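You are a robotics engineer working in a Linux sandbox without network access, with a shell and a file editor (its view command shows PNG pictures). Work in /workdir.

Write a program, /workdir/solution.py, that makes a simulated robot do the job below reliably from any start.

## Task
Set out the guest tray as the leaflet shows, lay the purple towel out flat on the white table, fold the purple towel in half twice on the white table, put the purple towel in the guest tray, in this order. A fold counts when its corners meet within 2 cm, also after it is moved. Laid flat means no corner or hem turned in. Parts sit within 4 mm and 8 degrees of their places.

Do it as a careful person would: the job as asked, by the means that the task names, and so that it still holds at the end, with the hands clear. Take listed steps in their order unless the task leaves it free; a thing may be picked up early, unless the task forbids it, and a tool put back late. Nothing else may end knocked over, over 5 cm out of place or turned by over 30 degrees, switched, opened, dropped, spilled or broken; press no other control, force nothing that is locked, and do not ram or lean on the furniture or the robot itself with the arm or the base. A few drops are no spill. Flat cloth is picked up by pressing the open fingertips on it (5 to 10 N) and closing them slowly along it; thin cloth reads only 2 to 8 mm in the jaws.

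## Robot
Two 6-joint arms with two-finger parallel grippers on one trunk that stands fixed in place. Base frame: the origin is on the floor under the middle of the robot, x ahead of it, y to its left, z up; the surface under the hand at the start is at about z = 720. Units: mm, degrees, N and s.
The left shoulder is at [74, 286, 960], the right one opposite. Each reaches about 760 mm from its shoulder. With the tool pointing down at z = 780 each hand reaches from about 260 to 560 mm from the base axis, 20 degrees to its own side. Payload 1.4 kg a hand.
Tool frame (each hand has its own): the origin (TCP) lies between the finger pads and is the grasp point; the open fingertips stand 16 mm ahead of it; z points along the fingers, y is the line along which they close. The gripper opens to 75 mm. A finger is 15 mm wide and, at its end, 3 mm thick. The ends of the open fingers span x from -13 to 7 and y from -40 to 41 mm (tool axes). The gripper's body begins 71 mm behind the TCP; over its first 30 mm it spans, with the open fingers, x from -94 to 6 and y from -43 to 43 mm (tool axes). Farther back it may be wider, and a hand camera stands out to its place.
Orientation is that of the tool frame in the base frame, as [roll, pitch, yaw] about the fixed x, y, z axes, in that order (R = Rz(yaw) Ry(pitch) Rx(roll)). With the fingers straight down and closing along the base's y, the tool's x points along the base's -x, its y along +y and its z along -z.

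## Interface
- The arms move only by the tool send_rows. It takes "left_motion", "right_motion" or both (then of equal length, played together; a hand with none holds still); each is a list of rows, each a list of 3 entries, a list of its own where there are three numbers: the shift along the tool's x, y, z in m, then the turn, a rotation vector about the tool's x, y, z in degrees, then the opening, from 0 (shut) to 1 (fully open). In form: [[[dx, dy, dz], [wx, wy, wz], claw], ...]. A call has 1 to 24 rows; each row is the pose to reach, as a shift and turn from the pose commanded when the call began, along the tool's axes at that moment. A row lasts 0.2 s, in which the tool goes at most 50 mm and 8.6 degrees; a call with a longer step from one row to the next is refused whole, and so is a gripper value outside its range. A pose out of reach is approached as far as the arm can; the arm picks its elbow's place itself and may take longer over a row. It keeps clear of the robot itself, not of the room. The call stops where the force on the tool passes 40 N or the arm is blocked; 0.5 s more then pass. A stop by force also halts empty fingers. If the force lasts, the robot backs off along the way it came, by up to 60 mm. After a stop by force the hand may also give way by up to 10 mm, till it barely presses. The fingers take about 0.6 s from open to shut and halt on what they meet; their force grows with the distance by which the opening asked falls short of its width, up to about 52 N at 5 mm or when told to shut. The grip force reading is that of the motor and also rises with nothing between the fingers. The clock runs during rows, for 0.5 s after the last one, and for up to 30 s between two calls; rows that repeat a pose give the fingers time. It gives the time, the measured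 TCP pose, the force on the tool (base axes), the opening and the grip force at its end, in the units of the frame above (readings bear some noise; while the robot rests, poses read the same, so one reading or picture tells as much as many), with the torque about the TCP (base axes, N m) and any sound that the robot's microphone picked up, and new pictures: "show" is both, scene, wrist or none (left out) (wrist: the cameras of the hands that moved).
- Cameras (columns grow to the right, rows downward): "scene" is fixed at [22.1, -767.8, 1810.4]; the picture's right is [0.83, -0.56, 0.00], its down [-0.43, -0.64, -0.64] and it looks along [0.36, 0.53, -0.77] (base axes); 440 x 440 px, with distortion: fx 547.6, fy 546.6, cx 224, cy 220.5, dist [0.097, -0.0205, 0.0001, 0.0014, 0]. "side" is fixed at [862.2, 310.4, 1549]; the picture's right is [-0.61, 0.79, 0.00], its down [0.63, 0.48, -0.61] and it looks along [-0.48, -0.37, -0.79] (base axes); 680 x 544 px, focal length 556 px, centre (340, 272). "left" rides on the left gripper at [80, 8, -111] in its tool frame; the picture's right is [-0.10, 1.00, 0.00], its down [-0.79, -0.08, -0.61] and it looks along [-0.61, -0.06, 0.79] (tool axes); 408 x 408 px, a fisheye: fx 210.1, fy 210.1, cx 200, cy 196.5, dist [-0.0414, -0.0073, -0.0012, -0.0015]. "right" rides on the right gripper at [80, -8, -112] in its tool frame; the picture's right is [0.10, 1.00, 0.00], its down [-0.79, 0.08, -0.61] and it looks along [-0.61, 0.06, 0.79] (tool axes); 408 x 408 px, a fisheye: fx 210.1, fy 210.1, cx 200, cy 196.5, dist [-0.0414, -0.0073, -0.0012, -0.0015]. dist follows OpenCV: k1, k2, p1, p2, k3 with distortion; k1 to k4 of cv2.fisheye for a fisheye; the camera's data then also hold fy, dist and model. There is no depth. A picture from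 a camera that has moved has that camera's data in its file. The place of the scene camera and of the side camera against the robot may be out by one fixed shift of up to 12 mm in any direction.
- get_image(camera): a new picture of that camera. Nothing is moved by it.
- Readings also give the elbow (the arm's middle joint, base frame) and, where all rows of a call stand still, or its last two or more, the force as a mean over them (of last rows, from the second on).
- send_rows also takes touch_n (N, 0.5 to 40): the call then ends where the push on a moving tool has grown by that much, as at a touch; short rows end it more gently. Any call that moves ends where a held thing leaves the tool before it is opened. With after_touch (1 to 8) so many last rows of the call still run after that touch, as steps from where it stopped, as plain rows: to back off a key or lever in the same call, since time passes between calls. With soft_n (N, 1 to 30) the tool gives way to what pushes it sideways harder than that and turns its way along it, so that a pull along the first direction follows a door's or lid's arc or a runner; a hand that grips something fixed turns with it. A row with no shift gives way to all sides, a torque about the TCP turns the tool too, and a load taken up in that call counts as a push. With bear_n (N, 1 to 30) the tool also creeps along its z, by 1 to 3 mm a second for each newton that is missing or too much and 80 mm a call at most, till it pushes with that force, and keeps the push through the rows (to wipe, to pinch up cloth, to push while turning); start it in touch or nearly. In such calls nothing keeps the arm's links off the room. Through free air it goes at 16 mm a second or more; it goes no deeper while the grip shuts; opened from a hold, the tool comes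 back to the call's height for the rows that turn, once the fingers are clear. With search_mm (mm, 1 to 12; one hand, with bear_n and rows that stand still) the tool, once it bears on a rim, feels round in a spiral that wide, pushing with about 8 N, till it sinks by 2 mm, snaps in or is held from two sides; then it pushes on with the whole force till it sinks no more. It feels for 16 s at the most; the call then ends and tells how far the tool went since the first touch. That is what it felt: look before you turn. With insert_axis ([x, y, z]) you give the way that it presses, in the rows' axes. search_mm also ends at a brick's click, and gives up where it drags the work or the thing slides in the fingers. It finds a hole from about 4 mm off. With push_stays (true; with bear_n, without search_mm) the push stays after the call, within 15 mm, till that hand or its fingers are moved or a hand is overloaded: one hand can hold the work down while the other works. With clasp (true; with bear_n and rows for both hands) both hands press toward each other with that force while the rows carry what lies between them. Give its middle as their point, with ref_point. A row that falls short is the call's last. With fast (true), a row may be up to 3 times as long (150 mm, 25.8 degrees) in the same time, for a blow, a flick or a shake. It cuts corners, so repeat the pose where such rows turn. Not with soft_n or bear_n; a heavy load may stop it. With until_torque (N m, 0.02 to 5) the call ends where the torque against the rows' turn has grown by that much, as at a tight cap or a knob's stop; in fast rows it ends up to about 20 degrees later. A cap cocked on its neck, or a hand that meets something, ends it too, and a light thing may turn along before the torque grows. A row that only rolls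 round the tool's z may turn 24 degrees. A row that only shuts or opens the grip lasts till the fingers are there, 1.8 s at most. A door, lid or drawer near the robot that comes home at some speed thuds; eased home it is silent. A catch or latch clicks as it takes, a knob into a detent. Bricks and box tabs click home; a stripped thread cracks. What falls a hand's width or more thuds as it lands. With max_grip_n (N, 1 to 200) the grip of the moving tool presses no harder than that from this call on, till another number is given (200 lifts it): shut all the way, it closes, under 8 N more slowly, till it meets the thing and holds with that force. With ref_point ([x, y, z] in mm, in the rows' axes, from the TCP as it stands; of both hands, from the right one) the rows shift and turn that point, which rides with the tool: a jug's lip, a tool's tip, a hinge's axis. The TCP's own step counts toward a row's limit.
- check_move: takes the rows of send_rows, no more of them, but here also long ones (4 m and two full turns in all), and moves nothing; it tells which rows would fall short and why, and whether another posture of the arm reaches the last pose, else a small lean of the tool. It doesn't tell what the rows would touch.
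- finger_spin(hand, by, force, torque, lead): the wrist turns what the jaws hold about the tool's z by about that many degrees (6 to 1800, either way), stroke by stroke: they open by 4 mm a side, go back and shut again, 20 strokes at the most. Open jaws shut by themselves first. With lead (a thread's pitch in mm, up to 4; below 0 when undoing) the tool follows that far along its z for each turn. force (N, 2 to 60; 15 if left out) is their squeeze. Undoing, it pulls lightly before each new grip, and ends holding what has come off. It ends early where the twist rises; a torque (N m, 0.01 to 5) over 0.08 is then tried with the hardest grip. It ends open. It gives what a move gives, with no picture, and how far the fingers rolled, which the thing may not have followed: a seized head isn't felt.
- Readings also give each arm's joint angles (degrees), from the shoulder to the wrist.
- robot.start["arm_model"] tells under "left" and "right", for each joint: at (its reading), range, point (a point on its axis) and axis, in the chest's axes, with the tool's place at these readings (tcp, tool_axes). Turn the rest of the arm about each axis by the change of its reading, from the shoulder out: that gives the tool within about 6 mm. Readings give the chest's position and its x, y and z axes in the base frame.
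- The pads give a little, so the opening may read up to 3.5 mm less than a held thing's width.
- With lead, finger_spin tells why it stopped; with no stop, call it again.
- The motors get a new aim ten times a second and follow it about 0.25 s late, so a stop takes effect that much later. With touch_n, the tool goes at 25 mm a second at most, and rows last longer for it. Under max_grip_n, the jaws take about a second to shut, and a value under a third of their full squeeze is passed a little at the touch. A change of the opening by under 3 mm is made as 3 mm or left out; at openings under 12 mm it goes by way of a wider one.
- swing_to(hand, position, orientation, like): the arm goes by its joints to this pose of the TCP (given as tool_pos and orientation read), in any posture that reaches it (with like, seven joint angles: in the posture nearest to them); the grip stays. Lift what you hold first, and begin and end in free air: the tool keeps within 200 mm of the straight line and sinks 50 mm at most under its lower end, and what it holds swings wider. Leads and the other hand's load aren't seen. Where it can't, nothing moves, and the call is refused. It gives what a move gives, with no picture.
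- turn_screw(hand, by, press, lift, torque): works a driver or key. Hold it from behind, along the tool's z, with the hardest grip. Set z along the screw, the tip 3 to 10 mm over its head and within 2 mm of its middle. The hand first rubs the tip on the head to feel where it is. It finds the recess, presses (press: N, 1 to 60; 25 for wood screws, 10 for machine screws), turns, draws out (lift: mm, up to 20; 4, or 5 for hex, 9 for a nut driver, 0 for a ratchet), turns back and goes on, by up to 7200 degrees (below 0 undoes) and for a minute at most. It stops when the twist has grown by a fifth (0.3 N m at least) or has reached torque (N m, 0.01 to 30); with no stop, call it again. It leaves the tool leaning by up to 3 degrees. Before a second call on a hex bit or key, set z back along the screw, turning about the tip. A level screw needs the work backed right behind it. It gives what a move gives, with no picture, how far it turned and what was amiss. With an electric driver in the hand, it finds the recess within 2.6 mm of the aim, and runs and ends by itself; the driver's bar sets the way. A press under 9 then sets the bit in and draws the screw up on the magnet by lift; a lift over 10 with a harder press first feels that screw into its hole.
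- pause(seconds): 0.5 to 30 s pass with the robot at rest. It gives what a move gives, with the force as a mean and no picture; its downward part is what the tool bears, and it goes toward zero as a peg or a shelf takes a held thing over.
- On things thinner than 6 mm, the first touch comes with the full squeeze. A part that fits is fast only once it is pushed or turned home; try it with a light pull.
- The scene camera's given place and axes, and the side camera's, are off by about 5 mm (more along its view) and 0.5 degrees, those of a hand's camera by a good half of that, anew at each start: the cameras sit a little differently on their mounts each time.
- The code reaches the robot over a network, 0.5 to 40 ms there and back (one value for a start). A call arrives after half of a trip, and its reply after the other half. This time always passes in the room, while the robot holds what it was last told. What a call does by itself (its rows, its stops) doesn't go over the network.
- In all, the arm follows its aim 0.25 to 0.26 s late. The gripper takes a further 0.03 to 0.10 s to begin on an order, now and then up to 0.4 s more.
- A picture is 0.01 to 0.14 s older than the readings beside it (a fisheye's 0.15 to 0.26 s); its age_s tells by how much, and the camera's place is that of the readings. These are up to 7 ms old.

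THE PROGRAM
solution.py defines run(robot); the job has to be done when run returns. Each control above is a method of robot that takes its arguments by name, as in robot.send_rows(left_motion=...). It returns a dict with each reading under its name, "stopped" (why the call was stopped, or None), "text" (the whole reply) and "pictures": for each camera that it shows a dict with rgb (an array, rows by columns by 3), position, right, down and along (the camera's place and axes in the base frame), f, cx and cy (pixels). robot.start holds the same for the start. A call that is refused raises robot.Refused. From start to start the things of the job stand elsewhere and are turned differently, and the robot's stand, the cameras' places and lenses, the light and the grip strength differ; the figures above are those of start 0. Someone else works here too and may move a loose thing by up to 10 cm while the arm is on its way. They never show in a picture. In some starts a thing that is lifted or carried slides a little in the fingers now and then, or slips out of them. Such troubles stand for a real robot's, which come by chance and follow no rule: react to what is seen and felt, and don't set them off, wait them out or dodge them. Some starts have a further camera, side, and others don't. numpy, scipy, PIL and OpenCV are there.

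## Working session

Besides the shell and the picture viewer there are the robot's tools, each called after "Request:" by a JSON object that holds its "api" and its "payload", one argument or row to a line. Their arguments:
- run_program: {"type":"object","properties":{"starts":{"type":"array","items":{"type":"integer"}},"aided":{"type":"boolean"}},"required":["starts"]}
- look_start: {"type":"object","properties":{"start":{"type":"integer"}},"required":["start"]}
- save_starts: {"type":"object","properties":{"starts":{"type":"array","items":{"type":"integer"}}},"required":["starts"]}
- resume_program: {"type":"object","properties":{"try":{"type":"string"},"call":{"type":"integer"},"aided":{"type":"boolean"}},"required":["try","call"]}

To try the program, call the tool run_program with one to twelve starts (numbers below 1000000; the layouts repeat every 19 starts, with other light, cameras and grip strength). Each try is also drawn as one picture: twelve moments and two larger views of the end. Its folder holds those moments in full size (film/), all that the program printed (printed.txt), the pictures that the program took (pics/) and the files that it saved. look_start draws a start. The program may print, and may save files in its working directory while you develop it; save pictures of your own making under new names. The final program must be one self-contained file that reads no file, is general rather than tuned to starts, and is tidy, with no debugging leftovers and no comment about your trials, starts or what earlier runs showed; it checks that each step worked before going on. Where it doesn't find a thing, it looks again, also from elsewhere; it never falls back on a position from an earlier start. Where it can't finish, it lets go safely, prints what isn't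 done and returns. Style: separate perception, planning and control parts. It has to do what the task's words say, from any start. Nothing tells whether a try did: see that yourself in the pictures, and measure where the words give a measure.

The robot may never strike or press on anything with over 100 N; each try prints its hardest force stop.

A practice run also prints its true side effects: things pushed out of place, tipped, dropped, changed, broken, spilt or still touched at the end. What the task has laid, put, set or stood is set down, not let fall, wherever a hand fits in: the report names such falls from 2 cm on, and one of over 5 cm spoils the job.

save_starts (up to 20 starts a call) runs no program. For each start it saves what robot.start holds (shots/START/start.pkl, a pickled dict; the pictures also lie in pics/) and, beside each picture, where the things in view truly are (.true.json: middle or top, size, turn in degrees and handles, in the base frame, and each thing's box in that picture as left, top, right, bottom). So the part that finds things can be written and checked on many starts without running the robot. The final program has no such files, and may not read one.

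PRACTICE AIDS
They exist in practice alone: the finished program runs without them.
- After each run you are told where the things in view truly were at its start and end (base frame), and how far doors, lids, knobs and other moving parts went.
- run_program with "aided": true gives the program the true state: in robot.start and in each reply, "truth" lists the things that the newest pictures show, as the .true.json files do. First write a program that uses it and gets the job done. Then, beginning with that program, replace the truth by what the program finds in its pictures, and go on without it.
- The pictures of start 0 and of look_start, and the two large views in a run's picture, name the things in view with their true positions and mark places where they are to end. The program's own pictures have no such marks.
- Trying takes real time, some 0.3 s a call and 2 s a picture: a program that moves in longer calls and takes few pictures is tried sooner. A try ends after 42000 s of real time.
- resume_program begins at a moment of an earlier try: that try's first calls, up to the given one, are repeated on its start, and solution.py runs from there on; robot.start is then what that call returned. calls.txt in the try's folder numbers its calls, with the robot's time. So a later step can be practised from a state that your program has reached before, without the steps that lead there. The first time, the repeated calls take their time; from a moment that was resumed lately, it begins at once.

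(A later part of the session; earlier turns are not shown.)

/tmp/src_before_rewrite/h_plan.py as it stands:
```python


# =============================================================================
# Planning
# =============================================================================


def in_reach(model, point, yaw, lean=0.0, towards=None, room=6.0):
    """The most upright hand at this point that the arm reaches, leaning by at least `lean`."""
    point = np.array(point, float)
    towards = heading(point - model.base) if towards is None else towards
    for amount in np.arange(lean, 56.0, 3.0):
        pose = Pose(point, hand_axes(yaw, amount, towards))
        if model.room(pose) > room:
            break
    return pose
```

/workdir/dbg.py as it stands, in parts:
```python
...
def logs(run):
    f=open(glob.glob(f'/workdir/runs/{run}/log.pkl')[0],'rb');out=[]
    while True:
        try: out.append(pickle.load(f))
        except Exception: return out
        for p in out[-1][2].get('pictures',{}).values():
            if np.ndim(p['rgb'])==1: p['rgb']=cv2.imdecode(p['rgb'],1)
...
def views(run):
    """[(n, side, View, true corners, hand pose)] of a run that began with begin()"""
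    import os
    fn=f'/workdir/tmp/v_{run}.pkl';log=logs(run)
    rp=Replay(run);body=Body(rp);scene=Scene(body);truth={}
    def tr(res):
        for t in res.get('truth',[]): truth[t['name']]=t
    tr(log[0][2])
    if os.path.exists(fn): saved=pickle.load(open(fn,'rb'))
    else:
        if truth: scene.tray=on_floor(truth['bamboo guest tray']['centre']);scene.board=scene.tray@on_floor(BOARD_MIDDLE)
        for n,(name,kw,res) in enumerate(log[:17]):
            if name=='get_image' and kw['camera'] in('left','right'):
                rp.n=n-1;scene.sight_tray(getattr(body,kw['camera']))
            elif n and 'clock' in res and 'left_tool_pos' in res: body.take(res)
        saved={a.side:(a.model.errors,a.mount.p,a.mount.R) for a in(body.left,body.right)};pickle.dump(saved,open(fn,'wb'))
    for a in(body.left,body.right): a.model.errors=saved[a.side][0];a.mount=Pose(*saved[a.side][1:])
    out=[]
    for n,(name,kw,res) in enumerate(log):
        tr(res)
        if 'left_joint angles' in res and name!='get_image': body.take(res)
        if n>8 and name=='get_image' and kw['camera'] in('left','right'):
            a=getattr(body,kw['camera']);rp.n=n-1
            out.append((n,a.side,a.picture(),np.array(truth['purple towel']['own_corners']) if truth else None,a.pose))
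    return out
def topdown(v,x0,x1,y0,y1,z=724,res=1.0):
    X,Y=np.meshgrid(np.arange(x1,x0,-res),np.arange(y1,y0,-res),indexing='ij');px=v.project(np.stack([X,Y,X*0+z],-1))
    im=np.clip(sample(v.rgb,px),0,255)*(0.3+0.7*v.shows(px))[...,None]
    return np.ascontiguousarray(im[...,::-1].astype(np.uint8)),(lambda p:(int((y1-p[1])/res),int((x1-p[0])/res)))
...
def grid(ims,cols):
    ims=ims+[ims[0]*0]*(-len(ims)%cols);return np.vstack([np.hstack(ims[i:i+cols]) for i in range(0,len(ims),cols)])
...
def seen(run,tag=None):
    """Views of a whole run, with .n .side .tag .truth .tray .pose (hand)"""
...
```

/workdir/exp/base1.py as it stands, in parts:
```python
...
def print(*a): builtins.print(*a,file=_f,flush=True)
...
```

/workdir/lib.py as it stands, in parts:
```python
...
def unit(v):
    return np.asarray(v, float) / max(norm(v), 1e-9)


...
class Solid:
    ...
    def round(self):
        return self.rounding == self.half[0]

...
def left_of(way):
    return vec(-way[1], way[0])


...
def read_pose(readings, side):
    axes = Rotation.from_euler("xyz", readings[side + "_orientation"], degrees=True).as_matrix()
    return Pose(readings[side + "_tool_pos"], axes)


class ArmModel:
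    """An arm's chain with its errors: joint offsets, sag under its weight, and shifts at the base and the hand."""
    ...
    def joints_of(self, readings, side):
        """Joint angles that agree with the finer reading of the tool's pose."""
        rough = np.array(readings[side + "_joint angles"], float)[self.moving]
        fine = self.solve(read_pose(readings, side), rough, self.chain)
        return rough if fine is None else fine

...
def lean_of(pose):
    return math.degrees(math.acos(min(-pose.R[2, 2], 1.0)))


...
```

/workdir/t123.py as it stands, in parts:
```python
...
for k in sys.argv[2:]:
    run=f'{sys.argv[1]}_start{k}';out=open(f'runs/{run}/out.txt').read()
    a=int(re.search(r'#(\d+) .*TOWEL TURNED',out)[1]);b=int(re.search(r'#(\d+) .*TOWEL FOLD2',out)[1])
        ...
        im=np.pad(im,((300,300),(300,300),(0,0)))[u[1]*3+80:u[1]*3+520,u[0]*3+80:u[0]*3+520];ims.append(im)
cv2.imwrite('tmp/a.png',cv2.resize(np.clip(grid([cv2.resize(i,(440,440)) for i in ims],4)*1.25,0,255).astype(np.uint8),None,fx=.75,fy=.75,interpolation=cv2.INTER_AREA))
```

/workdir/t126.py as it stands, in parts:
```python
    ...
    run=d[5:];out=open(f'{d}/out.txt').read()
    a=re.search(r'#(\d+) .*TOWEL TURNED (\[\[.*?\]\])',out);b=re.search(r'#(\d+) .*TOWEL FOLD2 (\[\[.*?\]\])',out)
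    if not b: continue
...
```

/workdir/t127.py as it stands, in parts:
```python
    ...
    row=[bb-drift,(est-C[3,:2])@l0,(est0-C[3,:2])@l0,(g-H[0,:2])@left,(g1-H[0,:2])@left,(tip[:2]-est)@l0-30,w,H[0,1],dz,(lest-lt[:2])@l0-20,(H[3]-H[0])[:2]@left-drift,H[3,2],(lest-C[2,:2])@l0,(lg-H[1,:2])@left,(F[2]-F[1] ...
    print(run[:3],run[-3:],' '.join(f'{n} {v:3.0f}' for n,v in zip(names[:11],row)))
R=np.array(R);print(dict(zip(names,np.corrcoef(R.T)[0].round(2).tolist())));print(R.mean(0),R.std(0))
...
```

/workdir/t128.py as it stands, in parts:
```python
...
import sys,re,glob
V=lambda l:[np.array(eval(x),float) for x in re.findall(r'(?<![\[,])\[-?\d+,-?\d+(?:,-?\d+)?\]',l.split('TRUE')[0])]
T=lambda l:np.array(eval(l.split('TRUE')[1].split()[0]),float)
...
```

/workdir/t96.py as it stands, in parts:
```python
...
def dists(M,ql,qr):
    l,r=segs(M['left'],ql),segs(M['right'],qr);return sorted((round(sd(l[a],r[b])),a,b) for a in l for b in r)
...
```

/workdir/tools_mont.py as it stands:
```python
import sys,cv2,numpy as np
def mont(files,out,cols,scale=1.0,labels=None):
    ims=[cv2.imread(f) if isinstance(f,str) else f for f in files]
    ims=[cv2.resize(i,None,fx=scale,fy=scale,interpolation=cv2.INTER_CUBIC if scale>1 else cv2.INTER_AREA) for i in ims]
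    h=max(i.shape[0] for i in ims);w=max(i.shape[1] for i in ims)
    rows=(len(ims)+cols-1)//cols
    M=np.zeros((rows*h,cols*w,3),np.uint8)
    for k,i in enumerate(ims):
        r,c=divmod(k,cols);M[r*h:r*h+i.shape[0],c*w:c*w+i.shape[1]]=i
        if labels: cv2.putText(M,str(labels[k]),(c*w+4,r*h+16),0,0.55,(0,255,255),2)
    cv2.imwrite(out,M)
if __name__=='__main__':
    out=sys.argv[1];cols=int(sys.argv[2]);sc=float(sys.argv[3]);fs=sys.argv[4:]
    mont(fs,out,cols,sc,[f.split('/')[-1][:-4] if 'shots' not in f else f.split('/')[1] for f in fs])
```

```bash
cd /workdir; cat > t129.py <<'E'
import sys,re,glob,numpy as np
f=lambda D:str(np.round(D).astype(int).tolist()).replace(' ','')
rows={'R':[],'L':[]}
for run0 in sys.argv[1:]:
  for d in sorted(glob.glob(f'runs/{run0}_start*')):
    run=d[5:];out=open(f'{d}/out.txt').read()
    a=re.search(r'#(\d+) .*TOWEL STACKED (\[\[.*?\]\])',out);b=re.search(r'#(\d+) .*TOWEL END (\[\[.*?\]\])',out)
    if not b or not a: continue
    m=re.search(r'variant (\S+)',out);side=float(m[1]) if m and m[1][-1].isdigit() else (50 if int(run.split('start')[1])%19 in (0,1,7,9,16,18) else 0);far='R' if side<25 else 'L'
    S=np.array(eval(a[2]),float)[[1,2,3,0]];E=np.array(eval(b[2]),float)[[1,2,3,0]];h=np.radians(15 if far=='L' else -15)
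    S=(S-S[0])[1:,:2]@np.array([[np.cos(h),-np.sin(h)],[np.sin(h),np.cos(h)]]);E=(E-E[0])[1:,:2];D=E-S
    P=[l for l in out[a.start():b.start()].split('\n') if ' pinched ' in l];w=re.findall(r'\] (\S+) \|',P[-1])
    rows[far].append((run,f'{far} {run[:3]} {run[-3:]} ys {side:4.0f} n{len(P)} w{w} Sv{f(S[:,1])} du{f(D[:,0])} dv{f(D[:,1])}',D))
for k,r in rows.items():
    print(*[x[1] for x in r],sep='\n');D=np.array([x[2] for x in r if np.abs(x[2]).max()<23]);print(len(D),'mean u',D[...,0].mean(0).round(1),D[...,0].std(0).round(1),'v',D[...,1].mean(0).round(1),D[...,1].std(0).round(1))
E
python t129.py 041 045 047 051
```

```text
R 041 154 ys    0 n1 w['12.0', '10.6'] Sv[9,11,4] du[-1,1,11] dv[5,5,3]
R 041 155 ys    0 n1 w['11.0', '9.0'] Sv[2,-5,-1] du[-3,2,-1] dv[0,2,6]
R 041 156 ys    0 n3 w['10.4'] Sv[1,-2,4] du[-8,-5,-11] dv[11,11,12]
R 041 157 ys    0 n1 w['11.2', '11.2'] Sv[14,4,6] du[16,33,37] dv[2,4,6]
R 041 162 ys    0 n1 w['10.4', '10.1'] Sv[7,-10,-1] du[-3,-4,-7] dv[3,7,9]
R 041 167 ys    0 n3 w['10.2'] Sv[-1,9,9] du[-2,-4,-6] dv[-1,-2,4]
R 041 169 ys    0 n3 w['7.2'] Sv[-4,-13,-12] du[5,15,10] dv[9,8,16]
R 045 172 ys   13 n1 w['11.5', '9.0'] Sv[8,-16,-13] du[-9,-5,-5] dv[1,11,15]
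R 045 174 ys  -89 n2 w['10.3'] Sv[-3,1,-1] du[-10,0,1] dv[2,8,7]
R 045 175 ys    1 n5 w['10.8'] Sv[-5,-20,-10] du[-4,4,0] dv[9,15,14]
R 045 176 ys -125 n1 w['9.9', '11.0'] Sv[-5,-7,-15] du[-3,1,-1] dv[-5,5,15]
R 047 173 ys   -2 n1 w['11.2', '10.2'] Sv[2,-9,-8] du[-5,-4,-2] dv[6,12,11]
R 047 174 ys  -98 n1 w['7.7', '10.8'] Sv[2,9,-17] du[14,41,27] dv[-25,-21,10]
R 047 175 ys   -3 n1 w['12.9', '8.4'] Sv[5,0,-12] du[-6,3,15] dv[-7,2,0]
R 047 176 ys  -49 n1 w['11.3', '8.1'] Sv[4,1,-20] du[-5,3,14] dv[4,5,6]
R 047 177 ys   -3 n1 w['12.0', '8.3'] Sv[-2,10,-9] du[-11,-3,-6] dv[8,2,10]
R 047 179 ys   -2 n1 w['14.8', '11.5'] Sv[0,12,-9] du[18,25,22] dv[4,5,9]
R 047 181 ys  -55 n1 w['11.3', '12.1'] Sv[5,9,-12] du[-9,-4,-4] dv[2,1,12]
R 047 182 ys   -0 n1 w['9.9', '9.0'] Sv[7,5,-1] du[-6,-5,-3] dv[4,8,12]
R 051 192 ys   -2 n1 w['13.7', '11.0'] Sv[0,2,-16] du[-4,-7,4] dv[5,8,9]
R 051 193 ys  -99 n1 w['11.9', '10.4'] Sv[-3,-2,-2] du[-6,-4,-3] dv[12,15,18]
R 051 194 ys   -1 n1 w['12.2', '10.8'] Sv[2,0,-12] du[0,0,-3] dv[3,5,10]
R 051 195 ys  -49 n1 w['11.4', '9.2'] Sv[-1,5,8] du[-4,-3,1] dv[10,13,18]
R 051 200 ys  -55 n1 w['11.7', '12.4'] Sv[1,3,3] du[-12,-9,-3] dv[7,8,10]
R 051 205 ys  -51 n1 w['11.0', '12.0'] Sv[3,-7,-15] du[-4,-2,-9] dv[3,4,15]
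22 mean u [-5.1 -1.4 -0.4] [3.7 4.9 7. ] v [ 4.   6.9 10.6] [4.9 4.4 4.7]
L 041 152 ys   50 n3 w['7.8'] Sv[2,5,1] du[50,59,54] dv[62,54,60]
L 041 153 ys   50 n3 w['8.1'] Sv[5,5,1] du[43,52,50] dv[15,9,16]
L 041 159 ys   50 n1 w['8.8', '11.0'] Sv[6,6,9] du[-2,-3,0] dv[-2,0,-1]
L 041 161 ys   50 n1 w['8.7', '12.3'] Sv[6,10,9] du[-7,-6,-7] dv[4,5,5]
L 041 168 ys   50 n1 w['8.6', '11.5'] Sv[7,11,4] du[-4,-1,0] dv[-3,-1,2]
L 047 171 ys   47 n1 w['10.2', '7.5'] Sv[-6,-1,-10] du[-2,-2,-4] dv[6,7,12]
L 047 172 ys   48 n1 w['11.5', '14.2'] Sv[4,11,-7] du[-2,0,-2] dv[-4,-4,3]
L 047 178 ys  101 n2 w['11.0'] Sv[1,-5,-8] du[-9,-24,-10] dv[0,-7,-4]
L 047 180 ys  100 n2 w['8.6'] Sv[-1,4,-27] du[22,21,34] dv[53,54,57]
L 051 190 ys   47 n1 w['10.1', '8.8'] Sv[-1,7,-5] du[-5,-3,3] dv[3,5,4]
L 051 191 ys   47 n1 w['10.2', '12.2'] Sv[-3,1,2] du[-6,-3,-4] dv[0,4,8]
L 051 197 ys  101 n1 w['8.5', '12.7'] Sv[3,2,-5] du[-1,-2,-6] dv[3,3,7]
L 051 199 ys   99 n1 w['8.8', '11.2'] Sv[2,4,-10] du[-9,-7,-6] dv[4,2,4]
L 051 206 ys  102 n1 w['10.3', '10.3'] Sv[3,7,-9] du[-2,-2,-5] dv[3,5,7]
L 051 208 ys   99 n1 w['11.4', '11.7'] Sv[5,10,-9] du[1,1,1] dv[-2,-3,1]
11 mean u [-3.5 -2.6 -2.9] [2.7 2.3 3. ] v [1.1 2.1 4.8] [3.2 3.5 3.5]
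```

```bash
cd /workdir; cat dry.py; cat t96.py; cat src/h_plan.py; grep -n "STACKED\|FOLD2\|TOWEL END\| held \| over \| down \[\|TOWEL FLAT\|TOWEL FOLD1\|TURNED" runs/051_start193/out.txt | cut -c1-50
```

```text
"""kinematic dry run: python dry.py start [start...]"""
import sys,os,json,glob,pickle,runpy
from lib import *
from t96 import dists
class Refused(Exception): pass
class Fake:
    Refused=Refused;fake=True
    def __init__(s,k):
        s.start=pickle.load(open(f'/workdir/shots/{k%19}/start.pkl','rb'));T={}
        for f in glob.glob(f'/workdir/shots/{k%19}/pics/*.true.json'):
            for t in json.load(open(f))['things']: T[t['name']]=t
        s.start['truth']=list(T.values());s.start['stopped']=None;s.r={k:v for k,v in s.start.items() if k!='truth'};s.m={h:ArmModel(s.start,h) for h in('left','right')}
    def send_rows(s,**kw):
        r=dict(s.r);n=0;Q={h:[s.m[h].joints_of(r,h)] for h in s.m}
        for h in s.m:
            rows=kw.get(h+'_motion')
            if not rows: continue
            n=len(rows);assert n<=24
            p0=read_pose(r,h);last=Pose();q=s.m[h].joints_of(r,h)
            for d,w,g in rows:
                P=Pose(np.array(d)*1000,turn(w));st=last.step_to(P);assert norm(st[:3])<50 and norm(st[3:])<8.6,st;last=P
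                qq=q;q=s.m[h].solve(p0@P,q,s.m[h].chain);assert q is not None,(h,qq,(p0@P).p,d);lim=s.m[h].limits
                Q[h].append(q)
                if (q<lim[:,0]+2).any() or (q>lim[:,1]-2).any(): s.limit(h,q,(p0@P).p)
            P=p0@P;r[h+'_tool_pos']=P.p;r[h+'_orientation']=Rotation.from_matrix(P.R).as_euler('xyz',degrees=True);r[h+'_joint angles']=np.insert(q,2,0);r[h+'_gripper_width']=max(g*75,15.)
        d=min(dists(s.m,Q['left'][min(k,len(Q['left'])-1)],Q['right'][min(k,len(Q['right'])-1)])[0]+(k,) for k in range(0,n+1,2))
        if d[0]<128 and d[1:3]!=('body','body') and os.environ.get('NEAR'): print('   NEAR',round(r['clock']),d,np.round(r['left_tool_pos']),np.round(r['right_tool_pos']))
        r['clock']+=n*.2+.5;s.r=r;return r
    def limit(s,h,q,p):
        if s.r['clock']!=getattr(s,'lc',-1) and getattr(s,'nl',0)<3: print('   LIMIT',round(s.r['clock']),h,q.round(),p.round());s.nl=getattr(s,'nl',0)+1
        s.lc=s.r['clock']
    def check_move(s,**kw): return {'text':''}
    def pause(s,seconds): return s.r
    def get_image(s,camera): return {'pictures':{camera:s.start['pictures'][camera]}}
for k in map(int,sys.argv[1:]):
    d=f'/workdir/tmp/dry_start{k}';os.makedirs(d,exist_ok=True);os.chdir(d);print('=====',k)
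    runpy.run_path('/workdir/solution.py')['run'](Fake(k))
from dbg import *
import sys
def segs(m,q):
    h,P,A=m.chain(q);return {'up':(P[1],P[2]),'fore':(P[2],P[3]),'wr':(P[3],P[4]),'roll':(P[4],h.outward((-44,0,-110))),'body':(h.outward((-75,0,-85)),h.outward((-13,0,-85))),'cam':(h.outward((70,0,-120)),h.outward((85,0,-110)))}
def sd(a,b):
    t=np.linspace(0,1,25)[:,None];X=a[0]+(a[1]-a[0])*t;Y=b[0]+(b[1]-b[0])*t;return np.linalg.norm(X[:,None]-Y[None],axis=2).min()
def dists(M,ql,qr):
    l,r=segs(M['left'],ql),segs(M['right'],qr);return sorted((round(sd(l[a],r[b])),a,b) for a in l for b in r)
if __name__=='__main__':
  for run in sys.argv[1:]:
    log=logs(run);M={h:ArmModel(log[0][2],h) for h in('left','right')}
    for n,(name,kw,res) in enumerate(log):
        if name!='send_rows': continue
        ev=[k for k in res if 'out of reach' in k and 'other arm' in str(res[k])]
        q={h:M[h].joints_of(res,h) for h in M};d=dists(M,q['left'],q['right'])
        if ev or (n>140 and d[0][0]<130): print(run,n,'MEET' if ev else '    ',d[:4])


# =============================================================================
# Planning: hand poses
# =============================================================================


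def least_lean(model, pose_at, most=50.0):
    """The pose_at(lean) with the least lean that the arm reaches with room to spare, or else the roomiest."""
    rooms = []
    for lean in np.arange(0.0, most + 1, 5.0):
        rooms.append(model.room(pose_at(lean)))
        if rooms[-1] > 5:
            low, high = max(lean - 5, 0), lean
            while high - low > 1:
                middle = (low + high) / 2
                low, high = (low, middle) if model.room(pose_at(middle)) > 5 else (middle, high)
            return pose_at(high)
    return pose_at(5.0 * np.argmax(rooms))


def lean_of(pose):
    return math.degrees(math.acos(min(-pose.R[2, 2], 1.0)))


def leaning_out(model, point, axes, lean):
    """These axes with the fingers swung away from the arm's shoulder."""
    outward = direction(heading(point - model.base))
    return turn(vec(outward[1], -outward[0], 0) * lean) @ axes


def in_reach(model, point, yaw, lean=0.0):
    """The hand at this point, leaning outward as far as the arm needs."""
    point = np.array(point, float)
    return least_lean(model, lambda more: Pose(point, leaning_out(model, point, hand_axes(yaw, lean), more)))


def on_tips(point, axes):
    return Pose(point - axes[:, 2] * FINGERTIP + UP * 6 * abs(axes[2, 0]), axes)


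def tilting(tilt):
    """Raises the finger toward `tilt`, by turning the hand so many degrees as that vector is long."""
    return turn((tilt[1], -tilt[0], 0))


def tips_at(model, point, yaw, lean=0.0, tilt=(0.0, 0.0)):
    """The hand with its fingertips at this point, leaning outward as far as the arm needs."""
    return least_lean(model, lambda more: on_tips(point, leaning_out(model, point, tilting(tilt) @ hand_axes(yaw, lean), more)))


def tips_level_at(model, point, yaw, lean=0.0, tilt=(0.0, 0.0)):
    """The hand with its fingertips at this point: to reach it, it leans only about the line of closing."""
    sense = 1 if abs(wrap(heading(point - model.base) - yaw)) < 90 else -1
    return least_lean(model, lambda more: on_tips(point, tilting(tilt) @ hand_axes(yaw, lean + sense * more)), 40.0)
255:#356 t=574 w=1989 TOWEL FLAT [[644, -52, 727],
277:#390 t=619 w=2224 TOWEL FOLD1 [[490, -32, 725]
286:#410 t=648 w=2441 TOWEL TURNED [[324, 23, 725]
298:#433 t=684 w=2675 TOWEL FOLD2 [[481, 46, 743],
311:#457 t=724 w=2962 TOWEL STACKED [[463, 107, 74
317:#470 t=745 w=3157 held [397,57,781] 11.9 [288,
318:#473 t=751 w=3253 over [423,-275,877] 11.5 [30
319:#475 t=755 w=3305 down [426,-174,755] 11.5 [30
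323:#483 t=769 w=3403 TOWEL END [[466, -123, 759],
```

```bash
cd /workdir; cat > t130.py <<'E'
from dbg import *
from t96 import dists
import sys,re,glob
for run0 in sys.argv[1:]:
  for d in sorted(glob.glob(f'runs/{run0}_start*')):
    run=d[5:];out=open(f'{d}/out.txt').read();side=float(re.search(r'variant (\S+)',out)[1])
    log=logs(run);M={h:ArmModel(log[0][2],h) for h in('left','right')};a=int(re.search(r'#(\d+) .*TOWEL STACKED',out)[1]);s=''
    for tag in ('pinched','held','over','down','spread'):
        n=int(re.findall(r'#(\d+) \S+ \S+ '+tag+r' \[',out)[-1]);res=next(log[k][2] for k in range(n,0,-1) if log[k][0]=='send_rows')
        q={h:M[h].joints_of(res,h) for h in M};dd=dists(M,q['left'],q['right'])[0];s+=f' {tag} {dd[0]} {dd[1]}/{dd[2]} R{lean_of(read_pose(res,"right")):.0f} L{lean_of(read_pose(res,"left")):.0f}'
    print(run[-3:],round(side),s)
E
python t130.py 051
```

```text
190 47  pinched 172 up/roll R29 L35 held 145 body/body R28 L34 over 119 body/roll R32 L36 down 101 fore/wr R9 L22 spread 132 fore/wr R9 L29
191 47  pinched 169 fore/roll R31 L29 held 136 body/body R31 L33 over 112 body/roll R34 L33 down 111 fore/wr R11 L24 spread 134 fore/wr R11 L24
192 -2  pinched 182 body/body R50 L31 held 150 body/body R48 L30 over 142 roll/fore R27 L41 down 143 roll/fore R10 L41 spread 169 roll/fore R10 L42
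193 -99  pinched 175 roll/body R36 L26 held 140 roll/body R35 L27 over 127 roll/fore R27 L38 down 146 body/body R11 L36 spread 164 roll/fore R10 L35
194 -1  pinched 168 roll/body R42 L28 held 135 roll/body R41 L28 over 144 body/body R26 L35 down 140 body/body R11 L36 spread 161 roll/fore R10 L35
195 -49  pinched 190 body/body R41 L31 held 160 body/body R40 L29 over 123 roll/fore R24 L41 down 149 roll/fore R9 L41 spread 168 roll/fore R9 L40
197 101  pinched 148 up/wr R30 L33 held 140 body/body R30 L34 over 136 body/roll R32 L27 down 116 fore/wr R11 L22 spread 139 fore/wr R12 L22
199 99  pinched 144 up/roll R31 L40 held 152 body/body R31 L40 over 118 body/roll R33 L37 down 102 fore/roll R14 L33 spread 127 fore/roll R12 L43
200 -55  pinched 154 roll/body R40 L24 held 119 roll/body R40 L23 over 126 body/body R24 L32 down 121 body/body R9 L32 spread 155 roll/fore R8 L32
205 -51  pinched 177 body/body R38 L26 held 141 roll/body R36 L25 over 123 roll/fore R27 L34 down 134 roll/fore R11 L35 spread 143 roll/fore R11 L35
206 102  pinched 149 up/wr R33 L34 held 148 body/body R32 L36 over 146 body/roll R35 L29 down 125 fore/wr R13 L24 spread 147 fore/wr R12 L24
208 99  pinched 149 up/wr R31 L35 held 149 body/body R31 L34 over 144 body/roll R33 L27 down 124 fore/wr R13 L22 spread 147 fore/wr R13 L22
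```

```bash
cd /workdir; cat > t131.py <<'E'
from dbg import *
import sys,re,glob
R=[]
for run0 in sys.argv[1:]:
  for d in sorted(glob.glob(f'runs/{run0}_start*')):
    run=d[5:];out=open(f'{d}/out.txt').read();m=re.search(r'variant (\S+)',out)
    a=re.search(r'#(\d+) .*TOWEL STACKED (\[\[.*?\]\])',out);b=re.search(r'#(\d+) .*TOWEL END (\[\[.*?\]\])',out)
    if not b or not a: continue
    side=float(m[1]) if m and m[1][-1].isdigit() else (50 if int(run.split('start')[1])%19 in (0,1,7,9,16,18) else 0);far='right' if side<25 else 'left';near='left' if side<25 else 'right'
    S=np.array(eval(a[2]),float)[[1,2,3,0]];E=np.array(eval(b[2]),float)[[1,2,3,0]];h=np.radians(15 if far=='left' else -15)
    S=(S-S[0])[1:,:2]@np.array([[np.cos(h),-np.sin(h)],[np.sin(h),np.cos(h)]]);E=(E-E[0])[1:,:2];D=E-S
    log=logs(run);L={}
    for tag in ('pinched','down'):
        n=int(re.findall(r'#(\d+) \S+ \S+ '+tag+r' \[',out)[-1]);res=next(log[k][2] for k in range(n,0,-1) if log[k][0]=='send_rows')
        for hand in (far,near):
            P=read_pose(res,hand);x=P.R[:,0]*np.sign(P.R[1,0]);L[tag,hand]=np.degrees(np.arcsin(x[2]));L[tag,hand,'p']=P.p
    rot=[L['down',k]-L['pinched',k] for k in (far,near)]
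    if np.abs(D).max()<23: R.append(rot+list(D[:,1])+[far=='right'])
    print(far[0],run[:3],run[-3:],round(side),L['pinched',far,'p'].round()[:2],'far %.0f>%.0f near %.0f>%.0f'%(L['pinched',far],L['down',far],L['pinched',near],L['down',near]),'rot',np.round(rot),'dv',D[:,1].round())
R=np.array(R,float);print(np.corrcoef(R.T).round(2).tolist());Q=R[R[:,-1]>0,:-1];print(np.corrcoef(Q.T).round(2).tolist())
E
python t131.py 041 045 047 051 | sort
```

```text
[[1.0, -0.67, -0.23, -0.55, -0.53, -0.83], [-0.67, 1.0, 0.31, 0.39, 0.47, 0.93], [-0.23, 0.31, 1.0, 0.74, 0.63, 0.3], [-0.55, 0.39, 0.74, 1.0, 0.73, 0.48], [-0.53, 0.47, 0.63, 0.73, 1.0, 0.53], [-0.83, 0.93, 0.3, 0.48, 0.53, 1.0]]
[[1.0, 0.6, 0.17, -0.25, -0.14], [0.6, 1.0, 0.09, -0.2, -0.04], [0.17, 0.09, 1.0, 0.67, 0.54], [-0.25, -0.2, 0.67, 1.0, 0.62], [-0.14, -0.04, 0.54, 0.62, 1.0]]
l 041 152 50 [427. 221.] far -19>-24 near 28>7 rot [ -5. -21.] dv [62. 54. 60.]
l 041 153 50 [430. 209.] far -22>-25 near 31>9 rot [ -3. -21.] dv [15.  9. 16.]
l 041 159 50 [424. 274.] far -21>-22 near 27>7 rot [ -2. -20.] dv [-2. -0. -1.]
l 041 161 50 [455. 267.] far -21>-34 near 29>10 rot [-13. -19.] dv [4. 5. 5.]
l 041 168 50 [420. 275.] far -22>-24 near 30>10 rot [ -2. -19.] dv [-3. -1.  2.]
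l 047 171 47 [434. 231.] far -16>-23 near 28>7 rot [ -7. -20.] dv [ 6.  7. 12.]
l 047 172 48 [436. 210.] far -20>-25 near 30>10 rot [ -5. -20.] dv [-4. -4.  3.]
l 047 178 101 [410. 262.] far -17>-23 near 28>7 rot [ -6. -21.] dv [-0. -7. -4.]
l 047 180 100 [450. 267.] far -26>-30 near 31>9 rot [ -3. -22.] dv [53. 54. 57.]
l 051 190 47 [425. 235.] far -16>-22 near 27>7 rot [ -6. -20.] dv [3. 5. 4.]
l 051 191 47 [440. 229.] far -20>-24 near 30>9 rot [ -4. -21.] dv [0. 4. 8.]
l 051 197 101 [431. 274.] far -19>-22 near 27>6 rot [ -3. -20.] dv [3. 3. 7.]
l 051 199 99 [461. 279.] far -26>-33 near 29>10 rot [ -7. -19.] dv [4. 2. 4.]
l 051 206 102 [427. 288.] far -18>-23 near 30>10 rot [ -5. -20.] dv [3. 5. 7.]
l 051 208 99 [439. 269.] far -20>-21 near 29>10 rot [ -2. -19.] dv [-2. -3.  1.]
r 041 154 0 [408. 144.] far 28>9 near -28>-40 rot [-19. -12.] dv [5. 5. 3.]
r 041 155 0 [415.  80.] far 19>7 near -26>-35 rot [-12.  -9.] dv [-0.  2.  6.]
r 041 156 0 [411. 129.] far 28>8 near -27>-34 rot [-20.  -7.] dv [11. 11. 12.]
r 041 157 0 [419.  95.] far 21>3 near -27>-39 rot [-17. -12.] dv [2. 4. 6.]
r 041 162 0 [407. 109.] far 22>8 near -24>-31 rot [-15.  -7.] dv [3. 7. 9.]
r 041 167 0 [421.  95.] far 24>8 near -25>-34 rot [-17.  -9.] dv [-1. -2.  4.]
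r 041 169 0 [412.  96.] far 21>10 near -27>-35 rot [-12.  -8.] dv [ 9.  8. 16.]
r 045 172 13 [414. 176.] far 38>11 near -22>-37 rot [-27. -15.] dv [ 1. 11. 15.]
r 045 174 -89 [426.  64.] far 25>6 near -26>-35 rot [-19.  -9.] dv [2. 8. 7.]
r 045 175 1 [422. 122.] far 31>9 near -26>-34 rot [-23.  -8.] dv [ 9. 15. 14.]
r 045 176 -125 [412. 152.] far 36>2 near -27>-39 rot [-35. -12.] dv [-5.  5. 15.]
r 047 173 -2 [441. 130.] far 38>9 near -28>-40 rot [-29. -12.] dv [ 6. 12. 11.]
r 047 174 -98 [409.  88.] far 24>5 near -26>-36 rot [-18.  -9.] dv [-25. -21.  10.]
r 047 175 -3 [425. 132.] far 30>8 near -26>-34 rot [-21.  -9.] dv [-7.  2. -0.]
r 047 176 -49 [447.  84.] far 28>3 near -27>-40 rot [-25. -13.] dv [4. 5. 6.]
r 047 177 -3 [426. 137.] far 30>9 near -25>-34 rot [-21.  -9.] dv [ 8.  2. 10.]
r 047 179 -2 [424. 150.] far 36>10 near -27>-38 rot [-26. -11.] dv [4. 5. 9.]
r 047 181 -55 [407. 108.] far 25>7 near -25>-31 rot [-18.  -7.] dv [ 2.  1. 12.]
r 047 182 0 [415. 120.] far 30>7 near -25>-32 rot [-23.  -7.] dv [ 4.  8. 12.]
r 051 192 -2 [437. 144.] far 38>8 near -28>-40 rot [-29. -12.] dv [5. 8. 9.]
r 051 193 -99 [410.  68.] far 21>6 near -26>-35 rot [-14. -10.] dv [12. 15. 18.]
r 051 194 -1 [420. 121.] far 31>9 near -27>-35 rot [-22.  -7.] dv [ 3.  5. 10.]
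r 051 195 -49 [439.  93.] far 30>3 near -28>-39 rot [-27. -11.] dv [10. 13. 18.]
r 051 200 -55 [405. 110.] far 28>7 near -24>-31 rot [-21.  -7.] dv [ 7.  8. 10.]
r 051 205 -51 [411.  73.] far 22>7 near -25>-34 rot [-15.  -9.] dv [ 3.  4. 15.]
```

```bash
cd /workdir; python - <<'E'
import re
out=open('runs/051_start205/out.txt').read()
a=re.search(r'#(\d+) .*TOWEL TURNED',out);b=re.search(r'#(\d+) .*TOWEL FOLD2 (\[\[.*?\]\])',out)
print(out[a.start():b.end()+100])
E
cat > t132.py <<'E'
from dbg import *
import sys,re,glob
R=[];names='c3 c0 b cerr ptip ztip shut w gerr gerr1 low lowz yb hov3 hov0 F ins'.split()
V=lambda l:[np.array(eval(x),float) for x in re.findall(r'(?<![\[,])\[-?\d+,-?\d+(?:,-?\d+)?\]',l.split('TRUE')[0])]
T=lambda l:np.array(eval(l.split('TRUE')[1].split()[0]),float)
for run0 in sys.argv[1:]:
  for d in sorted(glob.glob(f'runs/{run0}_start*')):
    run=d[5:];out=open(f'{d}/out.txt').read();var=re.search(r'VARIANT (\w)',out);var=var and var[1]
    if (run0=='049' and var!='C') or (run0=='050' and var!='A'): continue
    a=re.search(r'#(\d+) .*TOWEL TURNED',out);b=re.search(r'#(\d+) .*TOWEL FOLD2 (\[\[.*?\]\])',out)
    if not b: continue
    F=np.array(eval(b[2]),float);S=out[a.start():b.start()].split('\n')
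    P=[i for i,l in enumerate(S) if ' pinched ' in l]
    if len(P)>1: continue
    Cn=[l for l in S if ' corner ' in l];G=[l for l in S if ' goal ' in l];C=T(Cn[-1]);way=unit((C[1]-C[0])[:2]);est=V(Cn[-2])[-1]
    p0=V(S[P[0]-1]);p1=V(S[P[0]]);w=float(re.findall(r'\] (\S+) \|',S[P[0]])[0]);H=T(G[-1]);g=V(G[-2])[-1];g1=V(G[0])[-1];low=V([l for l in S if ' low ' in l][0])[0]
    row=[(F[3]-F[1])[0],(F[0]-F[1])[0],(C[3]-C[0])[:2]@way,(est-C[0,:2])@way,(p0[0][:2]-est)@way-20,p0[0][2],(p1[0]-p0[0])[:2]@way,w,(g-H[1,:2])[0],(g1-H[1,:2])[0],low[0],low[2],H[1,1],(H[3]-H[1])[0],(H[0]-H[1])[0],p0[1][2],(p0[0][:2]-est)@left_of(way)];R.append(row)
    print(run[:3],run[-3:],' '.join(f'{n} {v:3.0f}' for n,v in zip(names,row)))
R=np.array(R)
for k in (0,1): print(dict(zip(names,np.corrcoef(R.T)[k].round(2).tolist())))
print(R.mean(0),R.std(0))
for k in (0,1):
 for cols in ('b','b cerr gerr','b ptip','b ptip shut','b ptip low','b ptip low w','b cerr gerr ptip low','b hov3','b hov0'):
    X=np.c_[np.ones(len(R)),R[:,[names.index(c) for c in cols.split()]]];c=np.linalg.lstsq(X,R[:,k],rcond=None)[0];print(names[k],cols,c.round(2).tolist(),(R[:,k]-X@c).std().round(1))
E
python t132.py 049 050 051
```

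```text
#311 t=503 w=1983 TOWEL TURNED [[300, 12, 726], [572, 31, 723], [567, 29, 728], [315, 16, 740]] sides [272   7 252  20] top 747.0 open 0.5
#315 t=510 w=2001 corner [298,17] [298,14] TRUE [[300,12,726],[572,31,723],[567,29,728],[315,16,740]] 0.5
#316 t=510 w=2002 corner [295,226] [286,225] TRUE [[300,12,726],[572,31,723],[567,29,728],[315,16,740]] 0.5
#318 t=513 w=2017 touched [314,49,730] [-1,-3,7] | [304,200,727] [-1,-1,4] |
#319 t=514 w=2027 pressed [314,49,730] [-1,0,9] | [304,201,726] [0,4,13] |
#320 t=517 w=2065 pinched [334,56,729] [-3,-3,11] 7.8 | [331,196,727] [-2,-1,8] 8.0 |
#323 t=520 w=2103 goal [453,28] [476,43]
#324 t=520 w=2105 goal [441,231] [475,252] TRUE [[272,23,812],[478,40,723],[476,40,729],[289,24,846]] 0.39
#326 t=524 w=2141 goal [476,43] [467,39]
#327 t=524 w=2143 goal [475,252] [479,248] TRUE [[368,49,778],[468,38,723],[466,37,729],[385,49,812]] 0.28
#329 t=526 w=2182 low [0,0,0] [0,0,0]
#334 t=537 w=2239 survey [[455,31],[487,241],[357,256],[332,49]] [125,130] [208,212] TRUE [[451,35,746],[467,36,723],[469,37,729],[459,35,735]] 0.26
#334 t=537 w=2239 TOWEL FOLD2 [[451, 35, 746], [467, 36, 723], [469, 37, 729], [459, 35, 735]] sides [28  6 11 13] top 761.0 open 0.26
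#336 t=543 w=2270 touched [417,218,733] [-2,0,9] |
#337 t=5
050 171 c3   3 c0  -1 b  16 cerr  -1 ptip  -2 ztip 731 shut  22 w   8 gerr   6 gerr1   9 low   1 lowz   4 yb 121 hov3 -75 hov0 -100 F   9 ins  36
050 174 c3 -11 c0 -22 b  11 cerr  -3 ptip  -2 ztip 729 shut  22 w   8 gerr  -3 gerr1  -1 low  -1 lowz   2 yb  48 hov3 -94 hov0 -111 F  13 ins  38
050 177 c3  -2 c0 -16 b  11 cerr  -2 ptip  -2 ztip 729 shut  22 w   8 gerr   3 gerr1   7 low   0 lowz   2 yb  79 hov3 -85 hov0 -102 F  12 ins  36
050 180 c3  -1 c0 -12 b  11 cerr  -1 ptip  -4 ztip 727 shut  23 w   7 gerr   0 gerr1   6 low   0 lowz   3 yb 175 hov3 -95 hov0 -108 F  13 ins  35
051 190 c3   5 c0  -6 b  11 cerr   0 ptip  -2 ztip 731 shut  22 w   8 gerr   2 gerr1   8 low   1 lowz   3 yb 116 hov3 -80 hov0 -99 F  10 ins  34
051 191 c3  -2 c0  -2 b  19 cerr  -1 ptip  -3 ztip 728 shut  22 w   7 gerr  -4 gerr1   8 low  -1 lowz   2 yb 118 hov3 -89 hov0 -97 F  13 ins  33
051 192 c3   3 c0 -17 b   9 cerr  -3 ptip  -3 ztip 729 shut  19 w   8 gerr   2 gerr1  10 low   0 lowz   1 yb  69 hov3 -78 hov0 -101 F  11 ins  36
051 193 c3   3 c0   3 b  14 cerr   1 ptip  -3 ztip 729 shut  21 w   9 gerr   2 gerr1   3 low   1 lowz   2 yb  49 hov3 -90 hov0 -99 F  10 ins  34
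051 194 c3  -1 c0 -15 b  13 cerr  -3 ptip  -4 ztip 731 shut  23 w   7 gerr   1 gerr1   7 low   1 lowz   0 yb  69 hov3 -81 hov0 -101 F   9 ins  36
051 195 c3   5 c0   8 b  20 cerr   1 ptip  -2 ztip 727 shut  24 w   8 gerr  -1 gerr1   1 low   0 lowz   4 yb  40 hov3 -89 hov0 -99 F  14 ins  35
051 197 c3   0 c0  -7 b  13 cerr  -1 ptip  -4 ztip 726 shut  22 w   7 gerr   2 gerr1  12 low   1 lowz  -1 yb 169 hov3 -93 hov0 -101 F  13 ins  34
051 199 c3   2 c0 -12 b   8 cerr   0 ptip  -1 ztip 728 shut  19 w   8 gerr   3 gerr1  12 low   1 lowz   2 yb 181 hov3 -91 hov0 -103 F   8 ins  34
051 200 c3   0 c0   2 b  19 cerr   0 ptip  -2 ztip 728 shut  20 w   8 gerr   2 gerr1   9 low  -1 lowz   2 yb  39 hov3 -87 hov0 -92 F  11 ins  33
051 205 c3  -8 c0 -16 b  15 cerr  -2 ptip  -2 ztip 730 shut  20 w   8 gerr  -1 gerr1   8 low   0 lowz   0 yb  38 hov3 -83 hov0 -100 F   9 ins  34
051 206 c3   5 c0 -13 b  14 cerr  -2 ptip  -2 ztip 728 shut  20 w   7 gerr   7 gerr1  11 low   0 lowz   2 yb 177 hov3 -89 hov0 -102 F  10 ins  34
051 208 c3   8 c0 -12 b  10 cerr  -2 ptip  -3 ztip 729 shut  20 w   7 gerr   6 gerr1  13 low   0 lowz   2 yb 171 hov3 -92 hov0 -104 F  12 ins  35
{'c3': 1.0, 'c0': 0.46, 'b': -0.01, 'cerr': 0.38, 'ptip': -0.11, 'ztip': -0.04, 'shut': -0.14, 'w': -0.15, 'gerr': 0.67, 'gerr1': 0.45, 'low': 0.42, 'lowz': 0.36, 'yb': 0.41, 'hov3': 0.15, 'hov0': 0.32, 'F': -0.11, 'ins': -0.4}
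{'c3': 0.46, 'c0': 1.0, 'b': 0.73, 'cerr': 0.85, 'ptip': 0.09, 'ztip': -0.21, 'shut': 0.34, 'w': -0.02, 'gerr': -0.01, 'gerr1': -0.14, 'low': 0.1, 'lowz': 0.45, 'yb': -0.16, 'hov3': 0.03, 'hov0': 0.68, 'F': 0.15, 'ins': -0.44}
[   0.6   -8.6   13.4   -1.1   -2.5  728.8   21.4    7.6    1.7    7.7    0.2    1.9  103.7  -86.9 -101.2   11.1   34.8] [ 4.7  8.2  3.6  1.2  0.7  1.4  1.6  0.5  3.   3.8  0.7  1.3 54.5  5.8  4.1  1.8  1.2]
c3 b [0.71, -0.01] 4.7
c3 b cerr gerr [0.01, 0.03, 1.48, 1.09] 3.0
c3 b ptip [-1.45, 0.01, -0.75] 4.7
c3 b ptip shut [11.88, 0.16, -1.58, -0.81] 4.6
c3 b ptip low [-2.5, 0.21, 0.12, 3.15] 4.2
c3 b ptip low w [25.12, 0.11, 1.08, 3.71, -3.15] 4.1
c3 b cerr gerr ptip low [-3.39, -0.03, 1.95, 1.18, -1.89, -0.9] 2.8
c3 b hov3 [11.83, -0.03, 0.13] 4.7
c3 b hov0 [75.97, -0.54, 0.67] 4.3
c0 b [-31.39, 1.7] 5.6
c0 b cerr gerr [-20.16, 1.16, 4.25, 0.41] 2.4
c0 b ptip [-31.98, 1.71, -0.21] 5.6
c0 b ptip shut [-42.46, 1.6, 0.45, 0.64] 5.5
c0 b ptip low [-33.63, 2.02, 1.15, 4.92] 4.6
c0 b ptip low w [-51.7, 2.08, 0.51, 4.55, 2.06] 4.5
c0 b cerr gerr ptip low [-24.56, 1.18, 4.49, 0.42, -1.77, -0.04] 2.1
c0 b hov3 [-34.57, 1.71, -0.04] 5.6
c0 b hov0 [43.52, 1.18, 0.67] 5.2
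```

```bash
cd /workdir; cat > t133.py <<'E'
from dbg import *
import sys,re,glob
ims=[]
for run in sys.argv[1:]:
    out=open(f'runs/{run}/out.txt').read()
    a=re.search(r'#(\d+) .*TOWEL TURNED',out);b=re.search(r'#(\d+) .*TOWEL FOLD2 (\[\[.*?\]\])',out)
    V=[v for v in seen(run) if int(a[1])<v.n<=int(b[1]) and v.side=='right'];v=V[0];C=np.array(v.truth['purple towel']['own_corners'])
    im,f=topdown(v,C[0,0]-30,C[0,0]+110,C[0,1]-25,C[0,1]+135,z=726,res=0.4)
    for k in (0,3): cv2.circle(im,f(C[k]),2,(0,255,255),-1)
    F=np.array(eval(b[2]));cv2.putText(im,f'{run[-3:]} c0 {F[0,0]-F[1,0]} c3 {F[3,0]-F[1,0]}',(5,340),0,0.6,(0,0,255),2);ims.append(im)
cv2.imwrite('tmp/a.png',grid(ims,4))
E
python t133.py 051_start193 051_start195 051_start200 051_start190 051_start192 051_start194 051_start205 051_start206
```

```text
(no output)
```

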